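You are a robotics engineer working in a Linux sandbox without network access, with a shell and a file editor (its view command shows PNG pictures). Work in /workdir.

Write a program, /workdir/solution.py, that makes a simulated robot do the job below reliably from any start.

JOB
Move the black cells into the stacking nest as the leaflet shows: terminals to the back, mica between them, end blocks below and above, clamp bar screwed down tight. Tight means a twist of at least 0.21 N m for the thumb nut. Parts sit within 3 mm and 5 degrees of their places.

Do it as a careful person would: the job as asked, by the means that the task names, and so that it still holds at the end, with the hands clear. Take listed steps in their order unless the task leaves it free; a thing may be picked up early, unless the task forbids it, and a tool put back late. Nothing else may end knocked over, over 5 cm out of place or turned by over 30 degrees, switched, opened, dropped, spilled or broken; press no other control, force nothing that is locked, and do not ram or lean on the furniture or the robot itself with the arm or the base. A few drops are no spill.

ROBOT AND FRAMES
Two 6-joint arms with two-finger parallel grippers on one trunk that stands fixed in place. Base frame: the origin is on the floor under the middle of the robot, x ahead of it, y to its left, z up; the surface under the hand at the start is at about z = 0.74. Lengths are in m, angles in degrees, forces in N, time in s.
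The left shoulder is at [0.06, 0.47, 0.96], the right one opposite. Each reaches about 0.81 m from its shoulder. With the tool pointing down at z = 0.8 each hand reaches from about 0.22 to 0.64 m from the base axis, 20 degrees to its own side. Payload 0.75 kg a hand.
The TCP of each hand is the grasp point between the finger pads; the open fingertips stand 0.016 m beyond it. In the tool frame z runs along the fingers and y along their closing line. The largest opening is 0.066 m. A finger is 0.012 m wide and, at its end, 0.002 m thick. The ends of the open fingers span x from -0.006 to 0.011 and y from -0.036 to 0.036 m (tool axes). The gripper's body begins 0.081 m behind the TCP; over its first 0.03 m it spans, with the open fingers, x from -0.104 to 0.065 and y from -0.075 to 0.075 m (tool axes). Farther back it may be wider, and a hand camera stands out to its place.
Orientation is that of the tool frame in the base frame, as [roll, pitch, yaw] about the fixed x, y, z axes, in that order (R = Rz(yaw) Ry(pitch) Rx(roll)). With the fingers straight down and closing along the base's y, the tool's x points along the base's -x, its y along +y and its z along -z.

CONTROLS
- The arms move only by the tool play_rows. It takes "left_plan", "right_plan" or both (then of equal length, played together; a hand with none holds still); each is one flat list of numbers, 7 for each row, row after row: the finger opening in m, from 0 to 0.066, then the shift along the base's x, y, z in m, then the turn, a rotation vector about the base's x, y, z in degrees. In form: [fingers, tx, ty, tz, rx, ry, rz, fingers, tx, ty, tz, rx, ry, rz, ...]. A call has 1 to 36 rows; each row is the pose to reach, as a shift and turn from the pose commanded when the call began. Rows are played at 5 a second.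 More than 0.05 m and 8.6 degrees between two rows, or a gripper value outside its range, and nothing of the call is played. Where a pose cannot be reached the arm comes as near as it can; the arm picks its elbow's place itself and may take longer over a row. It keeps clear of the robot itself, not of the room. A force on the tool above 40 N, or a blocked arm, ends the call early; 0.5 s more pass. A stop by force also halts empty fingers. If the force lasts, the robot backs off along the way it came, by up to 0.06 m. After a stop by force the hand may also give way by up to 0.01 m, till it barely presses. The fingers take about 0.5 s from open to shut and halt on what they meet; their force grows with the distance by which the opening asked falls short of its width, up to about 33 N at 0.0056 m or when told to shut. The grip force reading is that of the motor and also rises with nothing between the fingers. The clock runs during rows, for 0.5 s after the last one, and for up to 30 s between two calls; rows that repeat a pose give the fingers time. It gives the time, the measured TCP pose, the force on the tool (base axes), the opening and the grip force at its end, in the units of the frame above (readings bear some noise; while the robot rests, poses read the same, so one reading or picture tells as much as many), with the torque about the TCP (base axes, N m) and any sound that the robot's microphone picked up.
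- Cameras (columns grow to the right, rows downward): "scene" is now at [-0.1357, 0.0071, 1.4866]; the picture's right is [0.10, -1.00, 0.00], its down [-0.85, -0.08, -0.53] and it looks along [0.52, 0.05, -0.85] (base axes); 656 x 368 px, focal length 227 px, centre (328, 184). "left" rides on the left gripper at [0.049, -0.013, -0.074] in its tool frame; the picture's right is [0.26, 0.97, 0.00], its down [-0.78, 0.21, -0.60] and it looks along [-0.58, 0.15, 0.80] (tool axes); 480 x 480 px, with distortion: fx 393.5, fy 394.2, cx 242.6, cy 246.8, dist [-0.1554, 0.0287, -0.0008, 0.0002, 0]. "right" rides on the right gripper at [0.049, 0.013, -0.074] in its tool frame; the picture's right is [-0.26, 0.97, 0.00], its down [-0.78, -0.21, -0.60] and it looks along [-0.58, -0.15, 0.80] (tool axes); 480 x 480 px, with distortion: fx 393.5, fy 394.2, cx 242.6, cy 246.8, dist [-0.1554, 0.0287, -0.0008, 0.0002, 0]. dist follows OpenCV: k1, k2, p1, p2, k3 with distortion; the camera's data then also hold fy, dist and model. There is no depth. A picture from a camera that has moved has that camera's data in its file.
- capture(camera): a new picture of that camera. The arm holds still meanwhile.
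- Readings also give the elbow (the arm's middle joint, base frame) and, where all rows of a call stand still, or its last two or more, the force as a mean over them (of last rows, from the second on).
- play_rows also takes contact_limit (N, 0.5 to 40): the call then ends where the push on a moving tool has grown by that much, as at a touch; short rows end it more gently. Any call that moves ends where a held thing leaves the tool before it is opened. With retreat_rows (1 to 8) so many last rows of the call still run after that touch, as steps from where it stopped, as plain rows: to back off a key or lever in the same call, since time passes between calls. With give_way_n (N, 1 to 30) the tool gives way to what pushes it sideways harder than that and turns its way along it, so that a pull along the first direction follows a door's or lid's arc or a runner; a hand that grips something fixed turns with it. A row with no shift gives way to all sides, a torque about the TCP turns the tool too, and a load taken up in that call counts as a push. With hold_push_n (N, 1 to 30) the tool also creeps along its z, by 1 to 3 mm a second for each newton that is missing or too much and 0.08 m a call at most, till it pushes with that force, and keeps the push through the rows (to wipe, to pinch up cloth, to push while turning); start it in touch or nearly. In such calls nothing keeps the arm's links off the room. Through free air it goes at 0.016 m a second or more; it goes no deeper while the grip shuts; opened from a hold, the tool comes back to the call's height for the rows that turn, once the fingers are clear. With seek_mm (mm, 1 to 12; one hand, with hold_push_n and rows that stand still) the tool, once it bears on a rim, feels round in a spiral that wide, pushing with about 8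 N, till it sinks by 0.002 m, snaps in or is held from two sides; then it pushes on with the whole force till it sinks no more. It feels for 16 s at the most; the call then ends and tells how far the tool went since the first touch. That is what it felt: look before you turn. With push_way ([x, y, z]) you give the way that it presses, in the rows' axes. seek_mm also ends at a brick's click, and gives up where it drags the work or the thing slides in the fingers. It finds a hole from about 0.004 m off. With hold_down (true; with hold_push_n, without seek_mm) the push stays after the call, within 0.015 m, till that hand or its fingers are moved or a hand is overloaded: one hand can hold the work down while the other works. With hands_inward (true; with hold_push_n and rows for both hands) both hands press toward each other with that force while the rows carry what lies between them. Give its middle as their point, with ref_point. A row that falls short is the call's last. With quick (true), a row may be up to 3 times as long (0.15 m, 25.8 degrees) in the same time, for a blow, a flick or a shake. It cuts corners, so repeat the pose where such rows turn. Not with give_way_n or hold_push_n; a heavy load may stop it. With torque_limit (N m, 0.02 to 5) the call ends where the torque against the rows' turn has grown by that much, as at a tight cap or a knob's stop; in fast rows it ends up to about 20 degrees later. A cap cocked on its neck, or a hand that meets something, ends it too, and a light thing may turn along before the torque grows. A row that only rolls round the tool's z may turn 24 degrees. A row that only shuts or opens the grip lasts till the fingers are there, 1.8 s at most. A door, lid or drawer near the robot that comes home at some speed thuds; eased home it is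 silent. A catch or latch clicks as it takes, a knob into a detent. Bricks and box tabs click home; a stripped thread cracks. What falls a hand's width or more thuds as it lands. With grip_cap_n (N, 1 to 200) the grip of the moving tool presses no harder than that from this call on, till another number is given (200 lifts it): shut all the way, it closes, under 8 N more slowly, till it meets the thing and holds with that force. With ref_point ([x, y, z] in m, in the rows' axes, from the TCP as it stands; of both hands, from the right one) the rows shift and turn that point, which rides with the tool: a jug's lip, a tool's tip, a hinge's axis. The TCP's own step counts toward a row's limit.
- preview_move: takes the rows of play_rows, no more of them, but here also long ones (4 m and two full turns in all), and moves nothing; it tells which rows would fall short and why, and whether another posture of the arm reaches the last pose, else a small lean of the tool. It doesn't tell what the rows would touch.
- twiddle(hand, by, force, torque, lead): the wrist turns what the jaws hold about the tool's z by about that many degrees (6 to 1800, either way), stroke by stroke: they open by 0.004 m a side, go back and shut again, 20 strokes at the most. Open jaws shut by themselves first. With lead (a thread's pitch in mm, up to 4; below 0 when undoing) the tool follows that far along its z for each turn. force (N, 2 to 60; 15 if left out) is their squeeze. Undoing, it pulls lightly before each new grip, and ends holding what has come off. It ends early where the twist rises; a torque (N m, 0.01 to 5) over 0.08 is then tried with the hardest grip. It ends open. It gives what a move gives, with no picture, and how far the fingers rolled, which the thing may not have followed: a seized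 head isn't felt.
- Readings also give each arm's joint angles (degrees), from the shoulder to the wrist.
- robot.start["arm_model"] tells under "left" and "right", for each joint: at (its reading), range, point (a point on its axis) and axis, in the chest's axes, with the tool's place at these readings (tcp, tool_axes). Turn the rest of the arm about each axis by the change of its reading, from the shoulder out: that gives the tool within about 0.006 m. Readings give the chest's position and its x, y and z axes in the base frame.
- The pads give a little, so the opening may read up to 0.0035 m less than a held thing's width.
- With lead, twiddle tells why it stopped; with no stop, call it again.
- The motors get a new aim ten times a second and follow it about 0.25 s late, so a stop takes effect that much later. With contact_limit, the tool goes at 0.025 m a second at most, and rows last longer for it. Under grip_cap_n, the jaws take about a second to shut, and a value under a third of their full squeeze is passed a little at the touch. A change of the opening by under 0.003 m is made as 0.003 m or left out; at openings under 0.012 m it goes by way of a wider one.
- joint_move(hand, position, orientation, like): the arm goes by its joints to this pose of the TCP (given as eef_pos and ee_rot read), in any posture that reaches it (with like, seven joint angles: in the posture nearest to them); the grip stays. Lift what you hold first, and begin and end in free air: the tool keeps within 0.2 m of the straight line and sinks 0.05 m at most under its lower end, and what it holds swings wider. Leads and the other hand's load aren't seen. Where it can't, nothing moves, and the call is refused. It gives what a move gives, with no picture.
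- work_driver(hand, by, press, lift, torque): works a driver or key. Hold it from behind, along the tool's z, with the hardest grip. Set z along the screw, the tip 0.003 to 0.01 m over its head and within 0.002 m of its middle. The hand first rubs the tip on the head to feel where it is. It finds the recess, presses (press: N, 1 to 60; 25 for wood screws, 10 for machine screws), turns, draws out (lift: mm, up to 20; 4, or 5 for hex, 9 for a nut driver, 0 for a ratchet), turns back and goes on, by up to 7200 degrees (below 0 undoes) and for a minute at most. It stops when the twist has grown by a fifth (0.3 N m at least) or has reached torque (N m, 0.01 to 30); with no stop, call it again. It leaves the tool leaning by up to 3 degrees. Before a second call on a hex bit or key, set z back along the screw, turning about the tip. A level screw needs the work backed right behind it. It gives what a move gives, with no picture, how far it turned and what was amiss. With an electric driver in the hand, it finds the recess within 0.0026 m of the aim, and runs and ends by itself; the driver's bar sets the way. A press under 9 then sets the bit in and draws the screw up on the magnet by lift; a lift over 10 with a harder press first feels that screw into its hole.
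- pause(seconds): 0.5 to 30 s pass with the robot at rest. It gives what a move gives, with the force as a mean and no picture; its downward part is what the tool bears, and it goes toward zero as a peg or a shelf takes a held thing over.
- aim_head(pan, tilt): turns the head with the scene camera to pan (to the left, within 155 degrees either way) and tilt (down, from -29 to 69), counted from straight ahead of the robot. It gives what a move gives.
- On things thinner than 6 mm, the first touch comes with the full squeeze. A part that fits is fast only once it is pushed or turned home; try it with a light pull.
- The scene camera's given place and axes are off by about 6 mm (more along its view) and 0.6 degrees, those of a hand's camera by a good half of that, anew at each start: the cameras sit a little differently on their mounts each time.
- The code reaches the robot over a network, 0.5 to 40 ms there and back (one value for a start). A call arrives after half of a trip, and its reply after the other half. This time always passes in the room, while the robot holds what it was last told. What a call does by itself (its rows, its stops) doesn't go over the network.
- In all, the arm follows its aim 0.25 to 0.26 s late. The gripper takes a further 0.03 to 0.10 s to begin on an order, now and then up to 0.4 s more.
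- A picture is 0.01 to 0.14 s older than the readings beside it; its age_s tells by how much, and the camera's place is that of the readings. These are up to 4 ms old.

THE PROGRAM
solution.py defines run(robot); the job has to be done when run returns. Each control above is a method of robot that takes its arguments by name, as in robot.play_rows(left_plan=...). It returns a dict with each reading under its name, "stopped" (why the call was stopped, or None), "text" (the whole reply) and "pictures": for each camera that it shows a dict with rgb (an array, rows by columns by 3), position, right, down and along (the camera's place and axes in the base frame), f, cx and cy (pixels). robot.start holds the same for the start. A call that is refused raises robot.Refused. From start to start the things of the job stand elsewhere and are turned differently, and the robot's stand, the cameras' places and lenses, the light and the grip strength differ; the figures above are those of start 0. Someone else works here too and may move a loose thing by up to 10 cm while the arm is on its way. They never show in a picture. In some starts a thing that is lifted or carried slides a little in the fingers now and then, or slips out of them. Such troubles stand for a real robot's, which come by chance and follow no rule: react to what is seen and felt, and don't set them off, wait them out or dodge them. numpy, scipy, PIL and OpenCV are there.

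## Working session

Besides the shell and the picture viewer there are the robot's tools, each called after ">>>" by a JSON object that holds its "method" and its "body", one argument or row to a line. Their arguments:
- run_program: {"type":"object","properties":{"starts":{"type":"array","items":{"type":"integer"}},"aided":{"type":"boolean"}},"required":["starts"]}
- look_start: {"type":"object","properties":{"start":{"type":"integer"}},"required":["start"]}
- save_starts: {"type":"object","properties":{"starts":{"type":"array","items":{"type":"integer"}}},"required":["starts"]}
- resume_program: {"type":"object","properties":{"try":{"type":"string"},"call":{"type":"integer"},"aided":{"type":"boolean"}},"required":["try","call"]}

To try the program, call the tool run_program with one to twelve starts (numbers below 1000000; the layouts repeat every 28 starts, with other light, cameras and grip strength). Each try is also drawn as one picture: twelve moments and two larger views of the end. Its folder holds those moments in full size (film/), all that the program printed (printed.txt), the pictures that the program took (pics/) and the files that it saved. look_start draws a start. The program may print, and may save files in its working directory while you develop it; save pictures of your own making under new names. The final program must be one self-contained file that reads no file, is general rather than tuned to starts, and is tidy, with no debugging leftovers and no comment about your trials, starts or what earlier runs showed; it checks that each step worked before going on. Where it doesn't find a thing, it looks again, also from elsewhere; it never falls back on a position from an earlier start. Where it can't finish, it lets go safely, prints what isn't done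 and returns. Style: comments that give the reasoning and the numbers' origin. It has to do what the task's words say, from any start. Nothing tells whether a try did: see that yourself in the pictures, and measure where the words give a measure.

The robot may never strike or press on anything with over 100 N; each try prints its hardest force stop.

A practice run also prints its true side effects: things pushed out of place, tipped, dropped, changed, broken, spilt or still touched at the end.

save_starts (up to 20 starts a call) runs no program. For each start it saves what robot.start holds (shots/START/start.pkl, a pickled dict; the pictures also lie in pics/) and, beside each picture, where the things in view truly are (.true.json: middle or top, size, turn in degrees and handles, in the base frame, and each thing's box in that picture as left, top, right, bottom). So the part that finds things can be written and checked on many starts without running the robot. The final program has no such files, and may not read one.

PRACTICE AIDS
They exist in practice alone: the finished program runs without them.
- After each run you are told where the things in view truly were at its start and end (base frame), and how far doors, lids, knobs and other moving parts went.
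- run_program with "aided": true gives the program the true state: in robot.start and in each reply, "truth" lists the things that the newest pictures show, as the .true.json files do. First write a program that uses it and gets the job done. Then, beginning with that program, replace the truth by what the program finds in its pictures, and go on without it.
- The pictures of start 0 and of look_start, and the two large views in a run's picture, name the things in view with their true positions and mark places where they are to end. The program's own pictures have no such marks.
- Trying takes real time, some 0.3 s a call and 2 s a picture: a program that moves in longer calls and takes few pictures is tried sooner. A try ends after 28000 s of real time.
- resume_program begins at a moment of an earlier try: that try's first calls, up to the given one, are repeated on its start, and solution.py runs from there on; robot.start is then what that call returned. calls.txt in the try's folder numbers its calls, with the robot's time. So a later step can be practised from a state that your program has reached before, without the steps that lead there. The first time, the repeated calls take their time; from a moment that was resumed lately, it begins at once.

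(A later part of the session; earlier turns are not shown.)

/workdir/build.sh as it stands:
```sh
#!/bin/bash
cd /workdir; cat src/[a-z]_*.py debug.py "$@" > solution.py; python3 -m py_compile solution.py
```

```bash
cd /workdir && cat src/b_vision.py
```

```text
# ---------------------------------------------------------------------------
# Seeing: the known shapes are drawn into a picture and moved until their
# outlines lie on the picture's edges.
# ---------------------------------------------------------------------------
# Colour of each stuff as (log brightness, red against green, green against
# blue), see Picture.colour, and how much its brightness varies with the gloss.
STUFFS = {
    "unknown": ((5.0, 0.0, 0.0), 9.0),
    "green": ((4.94, -0.90, 0.18), 0.20),
    "orange": ((5.04, 0.95, 1.60), 0.30),
    "bore": ((4.20, 0.95, 1.60), 0.20),
    "tan": ((5.25, 0.42, 0.36), 0.20),
    "black": ((3.95, 0.00, 0.00), 0.35),
    "finger": ((3.85, 0.00, 0.05), 0.20),
    "grey": ((4.80, 0.00, -0.06), 0.15),
    "metal": ((5.25, 0.00, -0.05), 0.30),
    "white": ((5.45, 0.00, 0.00), 0.15),
    "red": ((4.85, 2.90, 0.00), 0.25),
}
STUFF = {name: i for i, name in enumerate(STUFFS)}
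COLOUR = np.array([c for c, _ in STUFFS.values()])
COLOUR_SD = np.array([(sd, 0.15 + sd * (sd > 1), 0.15 + sd * (sd > 1)) for _, sd in STUFFS.values()])


class Solid:
    """The convex hull of some points, of one stuff."""

    def __init__(self, points, stuff, outline=True):
        self.points = np.array(points, float)
        self.stuff = STUFF[stuff]
        self.outline = outline          # False: it only hides what is behind it
        hull = ConvexHull(self.points)
        _, first, face = np.unique(np.round(hull.equations, 5) + 0.0, axis=0, return_index=True,
                                   return_inverse=True)
        self.planes = hull.equations[first]
        edges = [(*np.delete(corners, k), face[i], face[j])
                 for i, corners in enumerate(hull.simplices)
                 for k, j in enumerate(hull.neighbors[i]) if i < j and face[i] != face[j]]
        self.edges = np.array(edges)


def box(x, y, z, stuff, outline=True):
    """A box from ranges in mm."""
    return Solid(np.array(list(itertools.product(x, y, z))) * MM, stuff, outline)


def cylinder(x, y, radius, z, stuff, outline=True, sides=24):
    """An upright cylinder, in mm."""
    a = np.arange(sides) * 2 * np.pi / sides
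    return Solid([(MM * (x + radius * np.cos(t)), MM * (y + radius * np.sin(t)), MM * h) for t in a for h in z],
                 stuff, outline)


class Thing:
    """Solids at a pose. With a spread the pose is fitted, else it is taken as known.

    The pose of a thing that rides with the camera is in the tool's frame."""

    def __init__(self, solids, T, sd=None, rides=False):
        self.solids, self.T, self.sd, self.rides = solids, T, sd, rides
        self.expected = T
        self.seen = self.matched = 0    # outline points in view, and those found on an edge
        self.sd_left = sd

    @property
    def share(self):
        """The share of its outline that was found; a few points alone count for little."""
        return self.matched / (self.seen + 5)


class Picture:
    """A camera's picture, freed of its distortion."""

    def __init__(self, data):
        rgb = np.ascontiguousarray(data["rgb"])
        self.f, self.centre = data["f"], np.array([data["cx"], data["cy"]], float)
        self.valid = np.ones(rgb.shape[:2], bool)
        if "dist" in data:
            rim = 24                    # px that the corners move out
            K = np.array([[self.f, 0, data["cx"]], [0, data["fy"], data["cy"]], [0, 0, 1]])
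            self.centre += rim
            flat = np.array([[self.f, 0, self.centre[0]], [0, self.f, self.centre[1]], [0, 0, 1]])
            size = (rgb.shape[1] + 2 * rim, rgb.shape[0] + 2 * rim)
            mx, my = cv2.initUndistortRectifyMap(K, np.array(data["dist"], float), None, flat, size, cv2.CV_32FC1)
            self.valid = (mx > 1) & (my > 1) & (mx < rgb.shape[1] - 2) & (my < rgb.shape[0] - 2)
            rgb = cv2.remap(rgb, mx, my, cv2.INTER_CUBIC, borderMode=cv2.BORDER_REPLICATE)
        self.rgb = rgb.astype(np.float32)
        self.size = np.array(rgb.shape[1::-1])
        R, G, B = cv2.split(cv2.GaussianBlur(self.rgb, (0, 0), 0.7))
        self.colour = cv2.merge([np.log((R + G + B) / 3 + 25), 6 * (R - G) / (R + G + 40), 3 * (G - B) / (G + B + 40)])
        u, _, vt = np.linalg.svd(np.array([data["right"], data["down"], data["along"]], float).T)
        self.T = pose(data["position"], u @ vt)
        # Reaches are given for a hand's camera; the head's shows the bench about four times as coarsely.
        self.scale = 1.0 if "dist" in data else 0.25

    def stuffs(self):
        """The likeliest stuff at each pixel. The bench's green tells the light's strength and cast."""
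        green = (self.colour[..., 1] < -0.45) & (abs(self.colour[..., 2] - 0.2) < 0.4) & (self.colour[..., 0] > 4.3)
        light = np.median(self.colour[green], 0) - COLOUR[STUFF["green"]] if green.sum() > 500 else 0
        plain = np.array([STUFF[name] for name in ("green", "orange", "tan", "black", "grey", "metal", "red")])
        return plain[np.argmin([(((self.colour - light - COLOUR[s]) / COLOUR_SD[s]) ** 2).sum(-1) for s in plain], 0)]

    def pixel(self, X):
        return X[..., :2] / np.maximum(X[..., 2:], 1e-3) * self.f + self.centre

    def ray(self, uv):
        uv = np.asarray(uv, float)
        return np.concatenate([(uv - self.centre) / self.f, np.ones(uv.shape[:-1] + (1,))], -1)

    def inside(self, uv):
        i = np.clip(np.round(uv), 0, self.size - 1).astype(int)
        return ((uv > 1) & (uv < self.size - 2)).all(-1) & self.valid[i[..., 1], i[..., 0]]


def pick(image, uv):
    """The image's values at rows of points."""
    return cv2.remap(image, np.asarray(uv, np.float32), None, cv2.INTER_LINEAR, borderMode=cv2.BORDER_REPLICATE)


class View:
    """Things before a camera.

    tool is the pose that carries the camera, doubt its covariance, mount the camera's pose on it."""

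    NEAR = 0.02                         # nothing is drawn nearer to the camera than this

    def __init__(self, picture, things, tool, mount, doubt):
        self.picture, self.things, self.tool, self.mount, self.doubt = picture, things, tool, mount, doubt
        self.expected = tool

    def relative(self, thing):
        return inv(self.mount) @ (thing.T if thing.rides else inv(self.tool) @ thing.T)

    def cast(self, uv):
        """Depth, stuff and thing (-1 for none) that the rays through these pixels meet first."""
        rays = self.picture.ray(uv)
        depth, stuff, owner = np.full(len(uv), 9.0), np.zeros(len(uv), int), np.full(len(uv), -1)
        for n, thing in enumerate(self.things):
            T = self.relative(thing)
            eye = inv(T)[:3, 3]
            for solid in thing.solids:
                X = apply(T, solid.points)
                if X[:, 2].max() < self.NEAR:
                    continue
                some = np.arange(len(uv))
                if X[:, 2].min() > 0.002:
                    corners = self.picture.pixel(X)
                    lo, hi = corners.min(0), corners.max(0)
                    some = np.flatnonzero((uv[:, 0] > lo[0]) & (uv[:, 0] < hi[0])
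                                          & (uv[:, 1] > lo[1]) & (uv[:, 1] < hi[1]))
                    if not len(some):
                        continue
                rate = rays[some] @ (T[:3, :3] @ solid.planes[:, :3].T) + 1e-12
                t = -(solid.planes[:, :3] @ eye + solid.planes[:, 3]) / rate
                enter, leave = np.where(rate < 0, t, 0).max(1), np.where(rate > 0, t, 9).min(1)
                hit = (enter < leave) & (enter < depth[some])
                depth[some[hit]], stuff[some[hit]], owner[some[hit]] = enter[hit], solid.stuff, n
        return depth, stuff, owner

    def outlines(self, step=5.0, only=None):
        """Points every step px along the visible borders between stuffs that differ clearly."""
        pic, ends, who = self.picture, [], []
        step, clear = max(step * pic.scale, 2), max(2.5 * pic.scale, 1.5)
        for n, thing in enumerate(self.things):
            if only not in (None, thing):
                continue
            T = self.relative(thing)
            eye = inv(T)[:3, 3]
            for solid in thing.solids:
                if solid.outline:
                    facing = solid.planes[:, :3] @ eye + solid.planes[:, 3] > 0
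                    e = np.flatnonzero(facing[solid.edges[:, 2]] | facing[solid.edges[:, 3]])
                    ends.append(apply(T, solid.points)[solid.edges[e, :2]])
                    who.append(np.full(len(e), n))
        ends, who = np.concatenate(ends), np.concatenate(who)
        # Cut each edge to the part that is in view.
        lo, hi = np.zeros(len(ends)), np.ones(len(ends))
        left, right = pic.ray([[0, 0], pic.size])
        for normal, offset in (((0, 0, 1), self.NEAR), ((1, 0, -left[0]), 0), ((-1, 0, right[0]), 0),
                               ((0, 1, -left[1]), 0), ((0, -1, right[1]), 0)):
            a, b = (ends @ np.array(normal, float) - offset).T
            t = a / (a - b + 1e-12)
            lo, hi = np.where(a < 0, np.maximum(lo, np.where(b < 0, 2, t)), lo), np.where(b < 0, np.minimum(hi, t), hi)
        keep = lo < hi
        ends, who, lo, hi = ends[keep], who[keep], lo[keep, None], hi[keep, None]
        A, B = (ends[:, 0] + t * (ends[:, 1] - ends[:, 0]) for t in (lo, hi))
        along = pic.pixel(B) - pic.pixel(A)
        length = np.linalg.norm(along, axis=1) + 1e-9
        count = (length / step + 0.6).astype(int)
        i = np.repeat(np.arange(len(A)), count)
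        s = (np.arange(len(i)) - np.repeat(np.cumsum(count) - count, count) + 0.5) / count[i]
        t = (s / B[i, 2] / (s / B[i, 2] + (1 - s) / A[i, 2]))[:, None]
        X, who = A[i] + t * (B[i] - A[i]), who[i]
        uv, normal = pic.pixel(X), (along[:, ::-1] * (1, -1) / length[:, None])[i]
        # A border counts where this edge makes it and both stuffs reach on for some pixels.
        offsets = np.array([0.15, -0.15, clear, -clear])[:, None, None]
        depth, stuff, owner = (v.reshape(4, -1) for v in self.cast((uv + offsets * normal).reshape(-1, 2)))
        nearest = depth[:2].min(0)
        mean, var = COLOUR[stuff[0]] - COLOUR[stuff[1]], COLOUR_SD[stuff[0]] ** 2 + COLOUR_SD[stuff[1]] ** 2
        # Where a part shows against the room, a close picture itself tells which change of colour to look for.
        bare = np.array([thing.sd is not None for thing in self.things])[who] & (stuff[:2] == STUFF["unknown"]).any(0)
        if pic.scale == 1 and bare.any():
            sides = pick(pic.colour, uv[bare, None] + np.array([[5], [-5]]) * normal[bare, None])
            mean[bare], var[bare] = sides[:, 0] - sides[:, 1], 0.17 ** 2
        contrast = (mean ** 2 / var).sum(1)
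        mine = np.where(depth[0] < depth[1], owner[0], owner[1]) == who
        good = ((abs(nearest - X[:, 2]) < 15 * MM) & mine & (stuff[0] == stuff[2]) & (stuff[1] == stuff[3])
                & (contrast > 1.5) & pic.inside(uv + 3 * normal) & pic.inside(uv - 3 * normal))
        poses = np.array([inv(self.relative(thing)) for thing in self.things])[who[good]]
        run = np.einsum("nij,nj->ni", poses[:, :3, :3], (B - A)[i[good]])
        return {"local": np.einsum("nij,nj->ni", poses[:, :3, :3], X[good]) + poses[:, :3, 3],
                "thing": who[good], "uv": uv[good], "normal": normal[good],
                "crosswise": abs(run[:, 1]) < 0.9 * np.linalg.norm(run, axis=1),
                "probe": (mean / var / np.maximum(contrast, 1e-9)[:, None])[good]}

    def find_edges(self, marks, reach):
        """For each outline point: where across it the expected change of colour is, and how sure that is."""
        pic = self.picture
        s = np.arange(-reach - 3, reach + 3.1)
        line = marks["uv"][:, None] + s[:, None] * marks["normal"][:, None]
        level = np.einsum("nsc,nc->ns", pick(pic.colour, line), marks["probe"])
        jump = (level[:, 5:-1] - level[:, 1:-5] + 2 * (level[:, 4:-2] - level[:, 2:-4])) / 2.4
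        peak = np.ones(jump.shape, bool)
        peak[:, 1:] &= jump[:, 1:] >= jump[:, :-1]
        peak[:, :-1] &= jump[:, :-1] >= jump[:, 1:]
        merit = np.minimum(jump, 0.9) * np.exp(-0.5 * (s[3:-3] / (0.9 * reach)) ** 2) * peak * pic.inside(line[:, 3:-3])
        best = merit.argmax(1)
        sure = np.clip((jump[np.arange(len(best)), best] - 0.08) / 0.35, 0, 1) * (merit.max(1) > 0)
        # To a fraction of a pixel: the share of either side's colour on a short line across the edge.
        across = s[3:-3][best][:, None] + np.linspace(-2.5, 2.5, 11)
        rgb = pick(pic.rgb, marks["uv"][:, None] + across[..., None] * marks["normal"][:, None])
        slope = np.einsum("nsc,nc->ns", np.diff(rgb, axis=1), rgb[:, -1] - rgb[:, 0])
        slope = np.maximum(slope - 0.3 * slope.max(1, keepdims=True), 0) + 1e-9
        found = (slope * (across[:, 1:] - 0.25)).sum(1) / slope.sum(1)
        return marks["uv"] + found[:, None] * marks["normal"], sure

    def residuals(self, marks, target, free):
        """Distances (px) of the outline points from their edges, and their slopes by all free poses."""
        res, J = np.zeros(len(target)), np.zeros((len(target), 6 + 6 * len(free)))
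        for n in np.unique(marks["thing"]):
            thing, m = self.things[n], marks["thing"] == n
            camera = self.mount if thing.rides else self.tool @ self.mount
            P = apply(thing.T, marks["local"][m])
            X, normal = apply(inv(camera), P), marks["normal"][m]
            res[m] = ((self.picture.pixel(X) - target[m]) * normal).sum(1)
            g = np.c_[normal, -(normal * X[:, :2]).sum(1) / X[:, 2]] * (self.picture.f / X[:, 2:]) @ camera[:3, :3].T
            if not thing.rides:
                J[m, :6] = -np.c_[g, np.cross(P - self.tool[:3, 3], g)]
            if n in free:
                k = 6 + 6 * free.index(n)
                J[m, k:k + 6] = np.c_[g, np.cross(P - thing.T[:3, 3], g)]
        return res, J

    def fit(self, only=None):
        """Move the tool and the free things, or only one thing, until the outlines lie on the edges."""
        free = [n for n, thing in enumerate(self.things) if thing.sd is not None and only in (None, thing)]
        H = prior = block_diag(np.linalg.inv(self.doubt), *(np.diag(self.things[n].sd ** -2.0) for n in free))
        first = 6 if only else 0
        for reach in np.maximum(np.round(self.picture.scale * np.array([14, 9, 6, 4, 3])), 2):
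            marks = self.outlines(only=only)
            if not len(marks["uv"]):
                break
            target, sure = self.find_edges(marks, reach)
            for scale in (0.6 * reach, 0.35 * reach, 0.25 * reach):
                res, J = self.residuals(marks, target, free)
                # Neighbouring points err together, so each counts as if it were good to 1.5 px only.
                weight = sure / (1 + (res / scale) ** 2) ** 2 / max(1.5, 0.4 * reach) ** 2
                off = np.concatenate([between(self.expected, self.tool)]
                                     + [between(self.things[n].expected, self.things[n].T) for n in free])
                H = J.T @ (weight[:, None] * J) + prior
                step = np.zeros(len(H))
                step[first:] = -np.linalg.solve(H[first:, first:], (J.T @ (weight * res) + prior @ off)[first:])
                self.tool = nudged(self.tool, step[:6])
                for k, n in enumerate(free):
                    self.things[n].T = nudged(self.things[n].T, step[6 + 6 * k:12 + 6 * k])
            on_edge = (abs(self.residuals(marks, target, free)[0]) < 1.5) & (sure > 0.15)
            for n, thing in enumerate(self.things):
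                if only in (None, thing):
                    thing.seen, thing.matched = (marks["thing"] == n).sum(), on_edge[marks["thing"] == n].sum()
        covariance = np.linalg.inv(H)
        self.doubt_left = covariance[:6, :6]
        for k, n in enumerate(free):
            self.things[n].sd_left = np.sqrt(np.diag(covariance))[6 + 6 * k:12 + 6 * k]
        return self

    def merit(self, thing):
        """What speaks for a thing's pose: the outline points on an edge less the others, also of what it hides or bares."""
        marks = self.outlines()
        if not len(marks["uv"]):
            return 0
        target, sure = self.find_edges(marks, max(round(4 * self.picture.scale), 2))
        near = np.where(marks["thing"] == self.things.index(thing), 1.5, max(3 * self.picture.scale, 1.5))
        return np.where((np.linalg.norm(target - marks["uv"], axis=1) < near) & (sure > 0.15), 1, -1).sum()

    def ends_fit(self, n, T):
        """With thing n at this pose: the points of its crosswise outlines that are near an edge, less the others."""
        thing = self.things[n]
        self.things[n] = Thing(thing.solids, T, rides=thing.rides)
        marks = self.outlines(only=self.things[n])
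        self.things[n] = thing
        if not marks["crosswise"].any():
            return 0
        sure = self.find_edges(marks, max(round(4 * self.picture.scale), 2))[1]
        return np.where(sure > 0.3, 1, -1)[marks["crosswise"]].sum()

    def best_shift(self, marks, reach, rolls, width):
        """The roll (degrees) and shift (px) in the picture that lay the outline points best on their edges."""
        soft = cv2.GaussianBlur(self.picture.colour, (0, 0), 0.5 * width)
        line = np.arange(-int(reach / width), int(reach / width) + 0.1) * width
        shifts = np.stack(np.meshgrid(line, line), -1).reshape(-1, 2)
        middle = marks["uv"].mean(0)
        best = (-np.inf, 0.0, np.zeros(2), middle)
        for roll in rolls:
            uv = (marks["uv"] - middle) @ turn("z", roll)[:2, :2].T + middle
            uv = uv[:, None] + shifts
            side = width * marks["normal"][:, None]
            jump = np.einsum("nsc,nc->ns", pick(soft, uv + side) - pick(soft, uv - side), marks["probe"])
            merit = np.clip(jump, -0.3, 0.7).mean(0) - 0.03 * (shifts ** 2).sum(1) / reach ** 2
            if merit.max() > best[0]:
                best = (merit.max(), roll, shifts[merit.argmax()], middle)
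        return best

    def search(self, reach, rolls=(0,), thing=None, width=3.0):
        """A coarse search that brings the tool, or else one thing, near enough for fit."""
        marks = self.outlines(10.0 if thing is None else 5.0, thing)
        index = [n for n, other in enumerate(self.things) if (other is thing if thing else not other.rides)]
        chosen = np.flatnonzero(np.isin(marks["thing"], index))
        if len(chosen) < 8:
            return 0.0
        marks = {key: value[chosen[::1 + len(chosen) // 400]] for key, value in marks.items()}
        merit, roll, move, middle = self.best_shift(marks, reach * self.picture.scale, rolls, max(width * self.picture.scale, 1.2))
        target = (marks["uv"] - middle) @ turn("z", roll)[:2, :2].T + middle + move
        free, prior = (index, np.diag(thing.sd ** -2.0)) if thing else ([], np.linalg.inv(self.doubt))
        for _ in range(3):
            parts = [self.residuals({**marks, "normal": np.tile(axis, (len(target), 1))}, target, free)
                     for axis in np.eye(2)]
            res, J = np.concatenate([p[0] for p in parts]), np.concatenate([p[1] for p in parts])[:, -6:]
            off = between(thing.expected, thing.T) if thing else between(self.expected, self.tool)
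            weight = 1 / len(target)
            step = -np.linalg.solve(weight * J.T @ J + prior, weight * J.T @ res + prior @ off)
            if thing:
                thing.T = nudged(thing.T, step)
            else:
                self.tool = nudged(self.tool, step)
        return merit
```

```bash
cd /workdir && ./build.sh && rm -rf tmp/src_041 && cp -r src tmp/src_041 && python3 -m pyflakes solution.py 2>&1 | head
```

```text
python3.13: No module named pyflakes
```

>>> {"method": "run_program", "body": {
  "starts": [143,155,166,141,152,160,164,148,153,158,154,157]
}}

```text
start 143: the program ran to its end; ended at 2176 s after 1128 calls; force stops 0; side effects: none; picture: runs/041_start143/film.png
truly, at the start (base frame, m): end block middle [0.318, -0.156, 0.756], turned -89.0 degrees; black cell middle [0.385, 0.257, 0.763], turned -90.0 degrees; mica strip middle [0.322, -0.334, 0.751], turned -99.0 degrees; black cell middle [0.471, 0.257, 0.763], turned 90.0 degrees; mica strip middle [0.416, -0.162, 0.751], turned -95.0 degrees; black cell middle [0.565, 0.257, 0.763], turned -90.0 degrees; mica strip middle [0.415, -0.334, 0.751], turned -93.0 degrees; black cell middle [0.385, 0.43, 0.763], turned -90.0 degrees; mica strip middle [0.549, -0.163, 0.751], turned -88.0 degrees; black cell middle [0.475, 0.43, 0.763], turned -90.0 degrees; mica strip middle [0.512, -0.339, 0.751], turned -92.0 degrees; black cell middle [0.561, 0.43, 0.763], turned 90.0 degrees; end block middle [0.67, -0.147, 0.746], turned -89.0 degrees; clamp bar middle [0.373, 0.05, 0.746], turned -90.0 degrees; thumb nut middle [0.581, 0.103, 0.749], turned -37.0 degrees; thumb nut middle [0.296, 0.029, 0.749], turned -49.0 degrees
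truly, at the end (base frame, m): end block middle [0.48, 0.05, 0.768], turned 90.0 degrees; black cell middle [0.482, 0.051, 0.781], turned -90.0 degrees; mica strip middle [0.48, 0.051, 0.857], turned -90.0 degrees; black cell middle [0.483, 0.049, 0.865], turned -90.0 degrees; black cell middle [0.483, 0.05, 0.831], turned -90.0 degrees; black cell middle [0.482, 0.05, 0.814], turned -90.0 degrees; mica strip middle [0.48, 0.05, 0.823], turned -90.0 degrees; black cell middle [0.482, 0.05, 0.798], turned -90.0 degrees; black cell middle [0.482, 0.05, 0.848], turned -90.0 degrees; end block middle [0.48, 0.05, 0.878], turned -90.0 degrees; clamp bar middle [0.48, 0.049, 0.891], turned 90.0 degrees; thumb nut middle [0.48, 0.147, 0.906], turned -159.0 degrees; thumb nut middle [0.48, -0.047, 0.906], turned -85.0 degrees; blue cell middle [0.395, -0.66, 0.797], turned 90.0 degrees; blue cell middle [0.395, -0.745, 0.797], turned -90.0 degrees; blue cell middle [0.535, -0.66, 0.797], turned -90.0 degrees
Trouble: the left arm was stopped on its way: stopped in row 11 (left hand): the held thing left th
Trouble: the left arm was stopped on its way: stopped in row 6 (left hand): the held thing left the
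Trouble: the left arm was stopped on its way: stopped in row 5 (left hand): the held thing left the
Trouble: a nut isn't on its stud
Trouble: a nut isn't on its stud
Done: the stack is built and clamped.

start 155: the program ran to its end; ended at 1831 s after 895 calls; force stops 0; side effects: none; picture: runs/041_start155/film.png
truly, at the start (base frame, m): end block middle [0.323, -0.166, 0.756], turned -92.0 degrees; black cell middle [0.385, 0.257, 0.763], turned -90.0 degrees; mica strip middle [0.328, -0.339, 0.751], turned -90.0 degrees; black cell middle [0.471, 0.257, 0.763], turned 90.0 degrees; mica strip middle [0.426, -0.163, 0.751], turned -86.0 degrees; black cell middle [0.565, 0.257, 0.763], turned -90.0 degrees; mica strip middle [0.425, -0.335, 0.751], turned -90.0 degrees; black cell middle [0.385, 0.43, 0.763], turned -90.0 degrees; mica strip middle [0.51, -0.16, 0.751], turned -90.0 degrees; black cell middle [0.475, 0.43, 0.763], turned -90.0 degrees; mica strip middle [0.532, -0.366, 0.75], turned -90.0 degrees; black cell middle [0.561, 0.43, 0.763], turned 90.0 degrees; end block middle [0.666, -0.151, 0.746], turned -79.0 degrees; clamp bar middle [0.372, 0.042, 0.746], turned -84.0 degrees; thumb nut middle [0.59, 0.022, 0.749], turned -107.0 degrees; thumb nut middle [0.302, -0.009, 0.749], turned 176.0 degrees
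truly, at the end (base frame, m): end block middle [0.481, 0.05, 0.768], turned -90.0 degrees; black cell middle [0.481, 0.049, 0.798], turned -90.0 degrees; mica strip middle [0.48, 0.05, 0.823], turned -90.0 degrees; black cell middle [0.482, 0.051, 0.865], turned -90.0 degrees; black cell middle [0.482, 0.05, 0.814], turned -90.0 degrees; mica strip middle [0.479, 0.05, 0.84], turned 90.0 degrees; black cell middle [0.482, 0.051, 0.781], turned -90.0 degrees; mica strip middle [0.479, 0.051, 0.789], turned -90.0 degrees; black cell middle [0.482, 0.05, 0.831], turned -90.0 degrees; black cell middle [0.482, 0.05, 0.848], turned -90.0 degrees; end block middle [0.48, 0.05, 0.878], turned -91.0 degrees; clamp bar middle [0.481, 0.049, 0.891], turned -90.0 degrees; thumb nut middle [0.48, -0.047, 0.906], turned -97.0 degrees; thumb nut middle [0.48, 0.147, 0.906], turned 112.0 degrees; blue cell middle [0.395, -0.66, 0.797], turned 90.0 degrees; blue cell middle [0.395, -0.745, 0.797], turned -90.0 degrees
Trouble: a nut isn't where it was
Trouble: the fingers didn't get down beside the block
Done: the stack is built and clamped.

start 166: the program ran to its end; ended at 2065 s after 1007 calls; force stops 1, the hardest at 40 N; side effects: none; picture: runs/041_start166/film.png
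truly, at the start (base frame, m): end block middle [0.4, -0.118, 0.756], turned -76.0 degrees; black cell middle [0.435, 0.307, 0.763], turned -90.0 degrees; mica strip middle [0.362, -0.289, 0.751], turned -87.0 degrees; black cell middle [0.521, 0.307, 0.763], turned 90.0 degrees; mica strip middle [0.475, -0.11, 0.751], turned -91.0 degrees; black cell middle [0.615, 0.307, 0.763], turned -90.0 degrees; mica strip middle [0.475, -0.285, 0.751], turned -89.0 degrees; black cell middle [0.435, 0.48, 0.763], turned -90.0 degrees; mica strip middle [0.561, -0.105, 0.751], turned -94.0 degrees; black cell middle [0.525, 0.48, 0.763], turned -90.0 degrees; mica strip middle [0.568, -0.283, 0.751], turned -80.0 degrees; black cell middle [0.611, 0.48, 0.763], turned 90.0 degrees; end block middle [0.643, -0.104, 0.756], turned -94.0 degrees; clamp bar middle [0.416, 0.09, 0.746], turned -87.0 degrees; thumb nut middle [0.355, 0.176, 0.749], turned -144.0 degrees; thumb nut middle [0.649, 0.123, 0.749], turned -93.0 degrees
truly, at the end (base frame, m): end block middle [0.53, 0.101, 0.768], turned 90.0 degrees; black cell middle [0.532, 0.101, 0.781], turned -90.0 degrees; mica strip middle [0.53, 0.099, 0.857], turned -90.0 degrees; black cell middle [0.531, 0.101, 0.865], turned -90.0 degrees; mica strip middle [0.531, 0.101, 0.789], turned 90.0 degrees; black cell middle [0.532, 0.1, 0.831], turned -90.0 degrees; mica strip middle [0.53, 0.1, 0.823], turned 90.0 degrees; black cell middle [0.531, 0.1, 0.798], turned -90.0 degrees; black cell middle [0.532, 0.101, 0.814], turned -90.0 degrees; mica strip middle [0.529, 0.1, 0.806], turned 90.0 degrees; black cell middle [0.532, 0.1, 0.848], turned -90.0 degrees; end block middle [0.53, 0.1, 0.878], turned -90.0 degrees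; clamp bar middle [0.53, 0.099, 0.891], turned 90.0 degrees; thumb nut middle [0.53, 0.197, 0.906], turned -175.0 degrees; thumb nut middle [0.53, 0.003, 0.906], turned -126.0 degrees; blue cell middle [0.445, -0.61, 0.797], turned 90.0 degrees
Done: the stack is built and clamped.

start 141: the program ran to its end; ended at 1831 s after 757 calls; force stops 3, the hardest at 49 N; side effects: none; picture: runs/041_start141/film.png
truly, at the start (base frame, m): end block middle [0.377, -0.215, 0.756], turned -94.0 degrees; black cell middle [0.435, 0.207, 0.763], turned -90.0 degrees; mica strip middle [0.382, -0.388, 0.751], turned -87.0 degrees; black cell middle [0.521, 0.207, 0.763], turned 90.0 degrees; mica strip middle [0.478, -0.215, 0.751], turned -92.0 degrees; black cell middle [0.615, 0.207, 0.763], turned -90.0 degrees; mica strip middle [0.465, -0.385, 0.751], turned -98.0 degrees; black cell middle [0.435, 0.38, 0.763], turned -90.0 degrees; mica strip middle [0.559, -0.217, 0.751], turned -88.0 degrees; black cell middle [0.525, 0.38, 0.763], turned -90.0 degrees; mica strip middle [0.593, -0.387, 0.751], turned -98.0 degrees; black cell middle [0.611, 0.38, 0.763], turned 90.0 degrees; end block middle [0.637, -0.216, 0.756], turned -90.0 degrees; clamp bar middle [0.423, 0.0, 0.746], turned -90.0 degrees; thumb nut middle [0.367, -0.039, 0.749], turned 15.0 degrees; thumb nut middle [0.355, 0.158, 0.749], turned 130.0 degrees
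truly, at the end (base frame, m): end block middle [0.53, 0.001, 0.768], turned -90.0 degrees; black cell middle [0.531, 0.0, 0.781], turned -90.0 degrees; black cell middle [0.531, 0.001, 0.865], turned -90.0 degrees; black cell middle [0.532, 0.0, 0.831], turned -90.0 degrees; mica strip middle [0.53, 0.0, 0.84], turned 90.0 degrees; black cell middle [0.533, 0.001, 0.798], turned -90.0 degrees; mica strip middle [0.53, -0.001, 0.823], turned -90.0 degrees; black cell middle [0.532, 0.0, 0.814], turned -90.0 degrees; mica strip middle [0.53, 0.0, 0.857], turned -90.0 degrees; black cell middle [0.532, -0.001, 0.848], turned -90.0 degrees; end block middle [0.529, -0.001, 0.878], turned -90.0 degrees; clamp bar middle [0.531, 0.0, 0.891], turned -90.0 degrees; thumb nut middle [0.53, 0.097, 0.906], turned 61.0 degrees; thumb nut middle [0.53, -0.097, 0.906], turned 140.0 degrees; blue cell middle [0.445, -0.71, 0.797], turned 90.0 degrees; blue cell middle [0.445, -0.795, 0.797], turned -90.0 degrees
Trouble: the right arm was stopped on its way: stopped in row 4 (right hand): the held thing left t
Done: the stack is built and clamped.

start 152: the program ran to its end; ended at 2538 s after 1211 calls; force stops 0; side effects: none; picture: runs/041_start152/film.png
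truly, at the start (base frame, m): end block middle [0.34, -0.06, 0.756], turned -90.0 degrees; black cell middle [0.385, 0.357, 0.763], turned -90.0 degrees; mica strip middle [0.334, -0.235, 0.751], turned -89.0 degrees; black cell middle [0.471, 0.357, 0.763], turned 90.0 degrees; mica strip middle [0.425, -0.06, 0.751], turned -91.0 degrees; black cell middle [0.565, 0.357, 0.763], turned -90.0 degrees; mica strip middle [0.418, -0.243, 0.751], turned -90.0 degrees; black cell middle [0.385, 0.53, 0.763], turned -90.0 degrees; mica strip middle [0.549, -0.06, 0.751], turned -95.0 degrees; black cell middle [0.475, 0.53, 0.763], turned -90.0 degrees; mica strip middle [0.502, -0.228, 0.751], turned -91.0 degrees; black cell middle [0.561, 0.53, 0.763], turned 90.0 degrees; end block middle [0.632, -0.091, 0.754], turned -90.0 degrees; clamp bar middle [0.335, 0.142, 0.746], turned -91.0 degrees; thumb nut middle [0.599, 0.113, 0.749], turned 3.0 degrees; thumb nut middle [0.589, 0.171, 0.749], turned 5.0 degrees
truly, at the end (base frame, m): end block middle [0.48, 0.15, 0.768], turned -89.0 degrees; black cell middle [0.482, 0.15, 0.781], turned -90.0 degrees; mica strip middle [0.479, 0.151, 0.84], turned -90.0 degrees; black cell middle [0.482, 0.15, 0.848], turned -90.0 degrees; mica strip middle [0.481, 0.149, 0.789], turned -90.0 degrees; black cell middle [0.482, 0.15, 0.831], turned -90.0 degrees; mica strip middle [0.48, 0.15, 0.857], turned -90.0 degrees; black cell middle [0.482, 0.151, 0.798], turned -90.0 degrees; mica strip middle [0.479, 0.151, 0.823], turned 90.0 degrees; black cell middle [0.482, 0.15, 0.814], turned -90.0 degrees; mica strip middle [0.48, 0.151, 0.806], turned -90.0 degrees; black cell middle [0.482, 0.15, 0.865], turned -90.0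 degrees; end block middle [0.479, 0.151, 0.878], turned 90.0 degrees; clamp bar middle [0.481, 0.151, 0.891], turned -90.0 degrees; thumb nut middle [0.48, 0.053, 0.906], turned -111.0 degrees; thumb nut middle [0.48, 0.247, 0.906], turned 27.0 degrees
Trouble: the left arm was stopped on its way: stopped in row 1 (left hand): the held thing left the
Trouble: the fingers didn't get down beside the block
Trouble: the fingers didn't get the block
Trouble: no block is to be found
Trouble: no block is to be found
Trouble: no block is to be found
Trouble: no block is to be found
Trouble: no block is to be found
Trouble: no block is to be found
Trouble: no block is to be found
Trouble: no block is to be found
Done: the stack is built and clamped.

start 160: the program ran to its end; ended at 1571 s after 750 calls; force stops 0; side effects: none; picture: runs/041_start160/film.png
truly, at the start (base frame, m): end block middle [0.284, -0.11, 0.756], turned -97.0 degrees; black cell middle [0.335, 0.307, 0.763], turned -90.0 degrees; mica strip middle [0.278, -0.279, 0.751], turned -89.0 degrees; black cell middle [0.421, 0.307, 0.763], turned 90.0 degrees; mica strip middle [0.37, -0.11, 0.751], turned -88.0 degrees; black cell middle [0.515, 0.307, 0.763], turned -90.0 degrees; mica strip middle [0.367, -0.283, 0.751], turned -83.0 degrees; black cell middle [0.335, 0.48, 0.763], turned -90.0 degrees; mica strip middle [0.475, -0.11, 0.751], turned -92.0 degrees; black cell middle [0.425, 0.48, 0.763], turned -90.0 degrees; mica strip middle [0.488, -0.283, 0.751], turned -82.0 degrees; black cell middle [0.511, 0.48, 0.763], turned 90.0 degrees; end block middle [0.576, -0.099, 0.756], turned -67.0 degrees; clamp bar middle [0.316, 0.103, 0.746], turned -95.0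 degrees; thumb nut middle [0.261, 0.098, 0.749], turned -8.0 degrees; thumb nut middle [0.572, 0.134, 0.749], turned 39.0 degrees
truly, at the end (base frame, m): end block middle [0.43, 0.1, 0.768], turned 90.0 degrees; black cell middle [0.431, 0.101, 0.814], turned -90.0 degrees; mica strip middle [0.429, 0.1, 0.823], turned -90.0 degrees; black cell middle [0.431, 0.101, 0.865], turned -90.0 degrees; black cell middle [0.431, 0.101, 0.831], turned -90.0 degrees; mica strip middle [0.43, 0.1, 0.806], turned 90.0 degrees; black cell middle [0.433, 0.1, 0.781], turned -90.0 degrees; mica strip middle [0.431, 0.101, 0.857], turned -90.0 degrees; black cell middle [0.432, 0.1, 0.798], turned -90.0 degrees; mica strip middle [0.43, 0.101, 0.84], turned -90.0 degrees; black cell middle [0.432, 0.101, 0.848], turned -90.0 degrees; end block middle [0.429, 0.099, 0.878], turned -90.0 degrees; clamp bar middle [0.429, 0.101, 0.891], turned 90.0 degrees; thumb nut middle [0.43, 0.197, 0.906], turned -38.0 degrees; thumb nut middle [0.43, 0.003, 0.906], turned 158.0 degrees; blue cell middle [0.345, -0.61, 0.797], turned 90.0 degrees
Done: the stack is built and clamped.

start 164: the program ran to its end; ended at 2545 s after 1027 calls; force stops 0; side effects: none; picture: runs/041_start164/film.png
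truly, at the start (base frame, m): end block middle [0.363, -0.142, 0.754], turned -92.0 degrees; black cell middle [0.435, 0.207, 0.763], turned -90.0 degrees; mica strip middle [0.386, -0.325, 0.751], turned -90.0 degrees; black cell middle [0.521, 0.207, 0.763], turned 90.0 degrees; mica strip middle [0.472, -0.212, 0.751], turned -91.0 degrees; black cell middle [0.615, 0.207, 0.763], turned -90.0 degrees; mica strip middle [0.472, -0.382, 0.751], turned -90.0 degrees; black cell middle [0.435, 0.38, 0.763], turned -90.0 degrees; mica strip middle [0.579, -0.216, 0.751], turned -92.0 degrees; black cell middle [0.525, 0.38, 0.763], turned -90.0 degrees; mica strip middle [0.552, -0.382, 0.751], turned -87.0 degrees; black cell middle [0.611, 0.38, 0.763], turned 90.0 degrees; end block middle [0.654, -0.207, 0.756], turned -91.0 degrees; clamp bar middle [0.423, 0.0, 0.746], turned -90.0 degrees; thumb nut middle [0.352, 0.12, 0.749], turned -173.0 degrees; thumb nut middle [0.359, 0.029, 0.749], turned -36.0 degrees
truly, at the end (base frame, m): end block middle [0.53, 0.0, 0.768], turned 90.0 degrees; black cell middle [0.532, 0.0, 0.798], turned -90.0 degrees; mica strip middle [0.53, 0.0, 0.789], turned 90.0 degrees; black cell middle [0.521, 0.207, 0.763], turned 90.0 degrees; mica strip middle [0.53, 0.0, 0.809], turned -90.0 degrees; black cell middle [0.532, -0.001, 0.834], turned -90.0 degrees; mica strip middle [0.531, 0.0, 0.806], turned -90.0 degrees; black cell middle [0.533, -0.001, 0.781], turned -90.0 degrees; mica strip middle [0.53, 0.0, 0.843], turned -90.0 degrees; black cell middle [0.532, 0.001, 0.817], turned -90.0 degrees; mica strip middle [0.53, 0.0, 0.826], turned -90.0 degrees; black cell middle [0.532, 0.0, 0.851], turned -90.0 degrees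; end block middle [0.654, -0.207, 0.756], turned -91.0 degrees; clamp bar middle [0.423, 0.0, 0.746], turned -90.0 degrees; thumb nut middle [0.352, 0.12, 0.749], turned -173.0 degrees; thumb nut middle [0.359, 0.029, 0.749], turned -36.0 degrees
Trouble: the mica has slipped out
Trouble: no mica is to be found
Trouble: no mica is to be found
Trouble: no mica is to be found
Trouble: no mica is to be found
Trouble: no mica is to be found
Trouble: no mica is to be found
Trouble: no mica is to be found
Trouble: no mica is to be found
Trouble: no mica is to be found
Trouble: no mica is to be found
Trouble: no mica is to be found
Trouble: no mica is to be found
Trouble: no mica is to be found
Trouble: no mica is to be found
Trouble: no mica is to be found
Trouble: no mica is to be found
Trouble: no mica is to be found
Trouble: no mica is to be found
Trouble: no mica is to be found
Trouble: no mica is to be found
Trouble: no mica is to be found
Trouble: no mica is to be found
Trouble: no mica is to be found
Trouble: no mica is to be found
Not done: the nuts aren't both tight. A cell isn't in place. A mica isn't in place. A bloc

start 148: the program ran to its end; ended at 1560 s after 693 calls; force stops 0; side effects: none; picture: runs/041_start148/film.png
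truly, at the start (base frame, m): end block middle [0.346, -0.159, 0.756], turned -87.0 degrees; black cell middle [0.385, 0.257, 0.763], turned -90.0 degrees; mica strip middle [0.338, -0.337, 0.751], turned -90.0 degrees; black cell middle [0.471, 0.257, 0.763], turned 90.0 degrees; mica strip middle [0.421, -0.166, 0.751], turned -89.0 degrees; black cell middle [0.565, 0.257, 0.763], turned -90.0 degrees; mica strip middle [0.424, -0.33, 0.751], turned -91.0 degrees; black cell middle [0.385, 0.43, 0.763], turned -90.0 degrees; mica strip middle [0.519, -0.163, 0.751], turned -85.0 degrees; black cell middle [0.475, 0.43, 0.763], turned -90.0 degrees; mica strip middle [0.501, -0.329, 0.751], turned -93.0 degrees; black cell middle [0.561, 0.43, 0.763], turned 90.0 degrees; end block middle [0.651, -0.161, 0.751], turned -92.0 degrees; clamp bar middle [0.373, 0.05, 0.746], turned -90.0 degrees; thumb nut middle [0.305, 0.136, 0.749], turned -105.0 degrees; thumb nut middle [0.317, 0.026, 0.749], turned -77.0 degrees
truly, at the end (base frame, m): end block middle [0.479, 0.051, 0.768], turned 90.0 degrees; black cell middle [0.482, 0.05, 0.781], turned -90.0 degrees; black cell middle [0.481, 0.051, 0.865], turned -90.0 degrees; black cell middle [0.482, 0.051, 0.831], turned -90.0 degrees; black cell middle [0.482, 0.049, 0.798], turned -90.0 degrees; mica strip middle [0.479, 0.051, 0.789], turned 90.0 degrees; black cell middle [0.482, 0.051, 0.814], turned -90.0 degrees; mica strip middle [0.48, 0.049, 0.84], turned 90.0 degrees; black cell middle [0.481, 0.051, 0.848], turned -90.0 degrees; end block middle [0.48, 0.049, 0.878], turned -90.0 degrees; clamp bar middle [0.479, 0.051, 0.891], turned -90.0 degrees; thumb nut middle [0.48, 0.147, 0.906], turned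 -137.0 degrees; thumb nut middle [0.48, -0.047, 0.906], turned -109.0 degrees; blue cell middle [0.395, -0.66, 0.797], turned 90.0 degrees; blue cell middle [0.395, -0.745, 0.797], turned -90.0 degrees; blue cell middle [0.535, -0.66, 0.797], turned -90.0 degrees
Done: the stack is built and clamped.

start 153: the program ran to its end; ended at 1851 s after 963 calls; force stops 0; side effects: none; picture: runs/041_start153/film.png
truly, at the start (base frame, m): end block middle [0.294, -0.105, 0.756], turned -90.0 degrees; black cell middle [0.335, 0.307, 0.763], turned -90.0 degrees; mica strip middle [0.297, -0.287, 0.751], turned -96.0 degrees; black cell middle [0.421, 0.307, 0.763], turned 90.0 degrees; mica strip middle [0.376, -0.102, 0.751], turned -91.0 degrees; black cell middle [0.515, 0.307, 0.763], turned -90.0 degrees; mica strip middle [0.375, -0.285, 0.751], turned -90.0 degrees; black cell middle [0.335, 0.48, 0.763], turned -90.0 degrees; mica strip middle [0.481, -0.106, 0.751], turned -91.0 degrees; black cell middle [0.425, 0.48, 0.763], turned -90.0 degrees; mica strip middle [0.467, -0.317, 0.75], turned -91.0 degrees; black cell middle [0.511, 0.48, 0.763], turned 90.0 degrees; end block middle [0.595, -0.108, 0.752], turned -85.0 degrees; clamp bar middle [0.323, 0.1, 0.746], turned -90.0 degrees; thumb nut middle [0.261, 0.139, 0.749], turned -12.0 degrees; thumb nut middle [0.27, 0.042, 0.749], turned -98.0 degrees
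truly, at the end (base frame, m): end block middle [0.431, 0.1, 0.768], turned 90.0 degrees; black cell middle [0.432, 0.101, 0.781], turned -90.0 degrees; mica strip middle [0.43, 0.1, 0.806], turned 90.0 degrees; black cell middle [0.432, 0.101, 0.848], turned -90.0 degrees; mica strip middle [0.429, 0.101, 0.789], turned 90.0 degrees; black cell middle [0.432, 0.1, 0.814], turned -90.0 degrees; mica strip middle [0.43, 0.1, 0.84], turned -90.0 degrees; black cell middle [0.433, 0.1, 0.798], turned -90.0 degrees; mica strip middle [0.429, 0.099, 0.857], turned -90.0 degrees; black cell middle [0.433, 0.101, 0.831], turned -90.0 degrees; mica strip middle [0.429, 0.099, 0.823], turned -90.0 degrees; black cell middle [0.432, 0.101, 0.865], turned -90.0 degrees; end block middle [0.43, 0.1, 0.878], turned -90.0 degrees; clamp bar middle [0.43, 0.101, 0.891], turned -90.0 degrees; thumb nut middle [0.43, 0.003, 0.906], turned 134.0 degrees; thumb nut middle [0.43, 0.197, 0.906], turned -154.0 degrees
Trouble: a cell isn't where it was
Trouble: a nut isn't where it was
Done: the stack is built and clamped.

start 158: the program ran to its end; ended at 1648 s after 798 calls; force stops 0; side effects: none; picture: runs/041_start158/film.png
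truly, at the start (base frame, m): end block middle [0.353, -0.154, 0.756], turned -90.0 degrees; black cell middle [0.385, 0.257, 0.763], turned -90.0 degrees; mica strip middle [0.355, -0.334, 0.751], turned -88.0 degrees; black cell middle [0.471, 0.257, 0.763], turned 90.0 degrees; mica strip middle [0.425, -0.16, 0.751], turned -91.0 degrees; black cell middle [0.565, 0.257, 0.763], turned -90.0 degrees; mica strip middle [0.425, -0.335, 0.751], turned -90.0 degrees; black cell middle [0.385, 0.43, 0.763], turned -90.0 degrees; mica strip middle [0.51, -0.16, 0.751], turned -90.0 degrees; black cell middle [0.475, 0.43, 0.763], turned -90.0 degrees; mica strip middle [0.505, -0.34, 0.751], turned -86.0 degrees; black cell middle [0.561, 0.43, 0.763], turned 90.0 degrees; end block middle [0.624, -0.156, 0.756], turned -72.0 degrees; clamp bar middle [0.378, 0.048, 0.746], turned -89.0 degrees; thumb nut middle [0.314, 0.139, 0.749], turned -161.0 degrees; thumb nut middle [0.327, -0.004, 0.749], turned -1.0 degrees
truly, at the end (base frame, m): end block middle [0.48, 0.05, 0.768], turned -90.0 degrees; black cell middle [0.482, 0.051, 0.781], turned -90.0 degrees; mica strip middle [0.481, 0.05, 0.84], turned 90.0 degrees; black cell middle [0.482, 0.05, 0.865], turned -90.0 degrees; mica strip middle [0.48, 0.05, 0.789], turned 90.0 degrees; black cell middle [0.481, 0.051, 0.814], turned -90.0 degrees; black cell middle [0.482, 0.05, 0.798], turned -90.0 degrees; mica strip middle [0.479, 0.05, 0.806], turned -90.0 degrees; black cell middle [0.481, 0.051, 0.831], turned -90.0 degrees; black cell middle [0.481, 0.051, 0.848], turned -90.0 degrees; end block middle [0.48, 0.049, 0.878], turned -90.0 degrees; clamp bar middle [0.48, 0.049, 0.891], turned -90.0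 degrees; thumb nut middle [0.48, 0.147, 0.906], turned -72.0 degrees; thumb nut middle [0.48, -0.047, 0.906], turned -32.0 degrees; blue cell middle [0.395, -0.66, 0.797], turned 90.0 degrees; blue cell middle [0.395, -0.745, 0.797], turned -90.0 degrees
Done: the stack is built and clamped.

start 154: the program ran to its end; ended at 2626 s after 1538 calls; force stops 0; side effects: none; picture: runs/041_start154/film.png
truly, at the start (base frame, m): end block middle [0.403, -0.211, 0.756], turned -88.0 degrees; black cell middle [0.435, 0.207, 0.763], turned -90.0 degrees; mica strip middle [0.379, -0.39, 0.751], turned -88.0 degrees; black cell middle [0.521, 0.207, 0.763], turned 90.0 degrees; mica strip middle [0.487, -0.217, 0.751], turned -93.0 degrees; black cell middle [0.615, 0.207, 0.763], turned -90.0 degrees; mica strip middle [0.475, -0.385, 0.751], turned -89.0 degrees; black cell middle [0.435, 0.38, 0.763], turned -90.0 degrees; mica strip middle [0.56, -0.21, 0.751], turned -90.0 degrees; black cell middle [0.525, 0.38, 0.763], turned -90.0 degrees; mica strip middle [0.574, -0.382, 0.751], turned -91.0 degrees; black cell middle [0.611, 0.38, 0.763], turned 90.0 degrees; end block middle [0.654, -0.239, 0.756], turned -93.0 degrees; clamp bar middle [0.408, 0.005, 0.746], turned -90.0 degrees; thumb nut middle [0.351, -0.004, 0.749], turned 89.0 degrees; thumb nut middle [0.353, 0.155, 0.749], turned -20.0 degrees
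truly, at the end (base frame, m): end block middle [0.53, 0.0, 0.768], turned -90.0 degrees; black cell middle [0.532, 0.0, 0.781], turned -90.0 degrees; black cell middle [0.531, 0.0, 0.865], turned -90.0 degrees; black cell middle [0.532, 0.0, 0.831], turned -90.0 degrees; mica strip middle [0.53, 0.0, 0.806], turned -90.0 degrees; black cell middle [0.532, 0.0, 0.798], turned -90.0 degrees; mica strip middle [0.53, 0.0, 0.823], turned -90.0 degrees; black cell middle [0.531, -0.001, 0.814], turned -90.0 degrees; black cell middle [0.532, 0.0, 0.848], turned -90.0 degrees; end block middle [0.529, 0.0, 0.878], turned -90.0 degrees; clamp bar middle [0.529, -0.001, 0.891], turned -90.0 degrees; thumb nut middle [0.53, 0.097, 0.906], turned -72.0 degrees; thumb nut middle [0.53, -0.097, 0.906], turned -108.0 degrees; blue cell middle [0.445, -0.71, 0.797], turned 90.0 degrees; blue cell middle [0.445, -0.795, 0.797], turned -90.0 degrees; blue cell middle [0.585, -0.71, 0.797], turned -90.0 degrees
Trouble: the left arm was stopped on its way: stopped in row 15 (left hand): the held thing left th
Trouble: the nut didn't get to its seat
Trouble: the nut didn't get to its seat
Done: the stack is built and clamped.

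start 157: the program ran to its end; ended at 796 s after 396 calls; force stops 0; side effects: none; picture: runs/041_start157/film.png
truly, at the start (base frame, m): end block middle [0.376, -0.217, 0.756], turned -80.0 degrees; black cell middle [0.435, 0.207, 0.763], turned -90.0 degrees; mica strip middle [0.39, -0.385, 0.751], turned -89.0 degrees; black cell middle [0.521, 0.207, 0.763], turned 90.0 degrees; mica strip middle [0.478, -0.211, 0.751], turned -85.0 degrees; black cell middle [0.615, 0.207, 0.763], turned -90.0 degrees; mica strip middle [0.476, -0.389, 0.751], turned -90.0 degrees; black cell middle [0.435, 0.38, 0.763], turned -90.0 degrees; mica strip middle [0.56, -0.21, 0.751], turned -90.0 degrees; black cell middle [0.525, 0.38, 0.763], turned -90.0 degrees; mica strip middle [0.567, -0.379, 0.751], turned -88.0 degrees; black cell middle [0.611, 0.38, 0.763], turned 90.0 degrees; end block middle [0.637, -0.208, 0.756], turned -93.0 degrees; clamp bar middle [0.4, -0.006, 0.746], turned -86.0 degrees; thumb nut middle [0.64, -0.076, 0.749], turned 153.0 degrees; thumb nut middle [0.355, 0.178, 0.749], turned 72.0 degrees
truly, at the end (base frame, m): end block middle [0.376, -0.217, 0.756], turned -80.0 degrees; black cell middle [0.435, 0.207, 0.763], turned -90.0 degrees; mica strip middle [0.39, -0.385, 0.751], turned -89.0 degrees; black cell middle [0.521, 0.207, 0.763], turned 90.0 degrees; mica strip middle [0.478, -0.211, 0.751], turned -85.0 degrees; black cell middle [0.615, 0.207, 0.763], turned -90.0 degrees; mica strip middle [0.476, -0.389, 0.751], turned -90.0 degrees; black cell middle [0.435, 0.38, 0.763], turned -90.0 degrees; mica strip middle [0.56, -0.21, 0.751], turned -90.0 degrees; black cell middle [0.525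, 0.38, 0.763], turned -90.0 degrees; mica strip middle [0.567, -0.379, 0.751], turned -88.0 degrees; black cell middle [0.611, 0.38, 0.763], turned 90.0 degrees; end block middle [0.637, -0.208, 0.756], turned -93.0 degrees; clamp bar middle [0.4, -0.006, 0.746], turned -86.0 degrees; thumb nut middle [0.649, 0.0, 0.749], turned 150.0 degrees; thumb nut middle [0.355, 0.178, 0.749], turned 72.0 degrees
Trouble: a nut isn't where it was
Trouble: no nut is within reach
Trouble: no nut is within reach
Trouble: no nut is within reach
Trouble: no nut is within reach
Trouble: no nut is within reach
Trouble: no nut is within reach
Trouble: no nut is within reach
Trouble: no nut is within reach
Trouble: no nut is within reach
Trouble: no nut is within reach
Trouble: no nut is within reach
Trouble: no nut is within reach
Trouble: no nut is within reach
Trouble: no nut is within reach
Trouble: no nut is within reach
Trouble: no nut is within reach
Trouble: no nut is within reach
Trouble: no nut is within reach
Trouble: no nut is within reach
Trouble: no nut is within reach
Trouble: no nut is within reach
Trouble: no nut is within reach
Trouble: no nut is within reach
Trouble: no nut is within reach
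Not done: the nuts aren't both tight. A cell isn't in place. A mica isn't in place. A bloc
```

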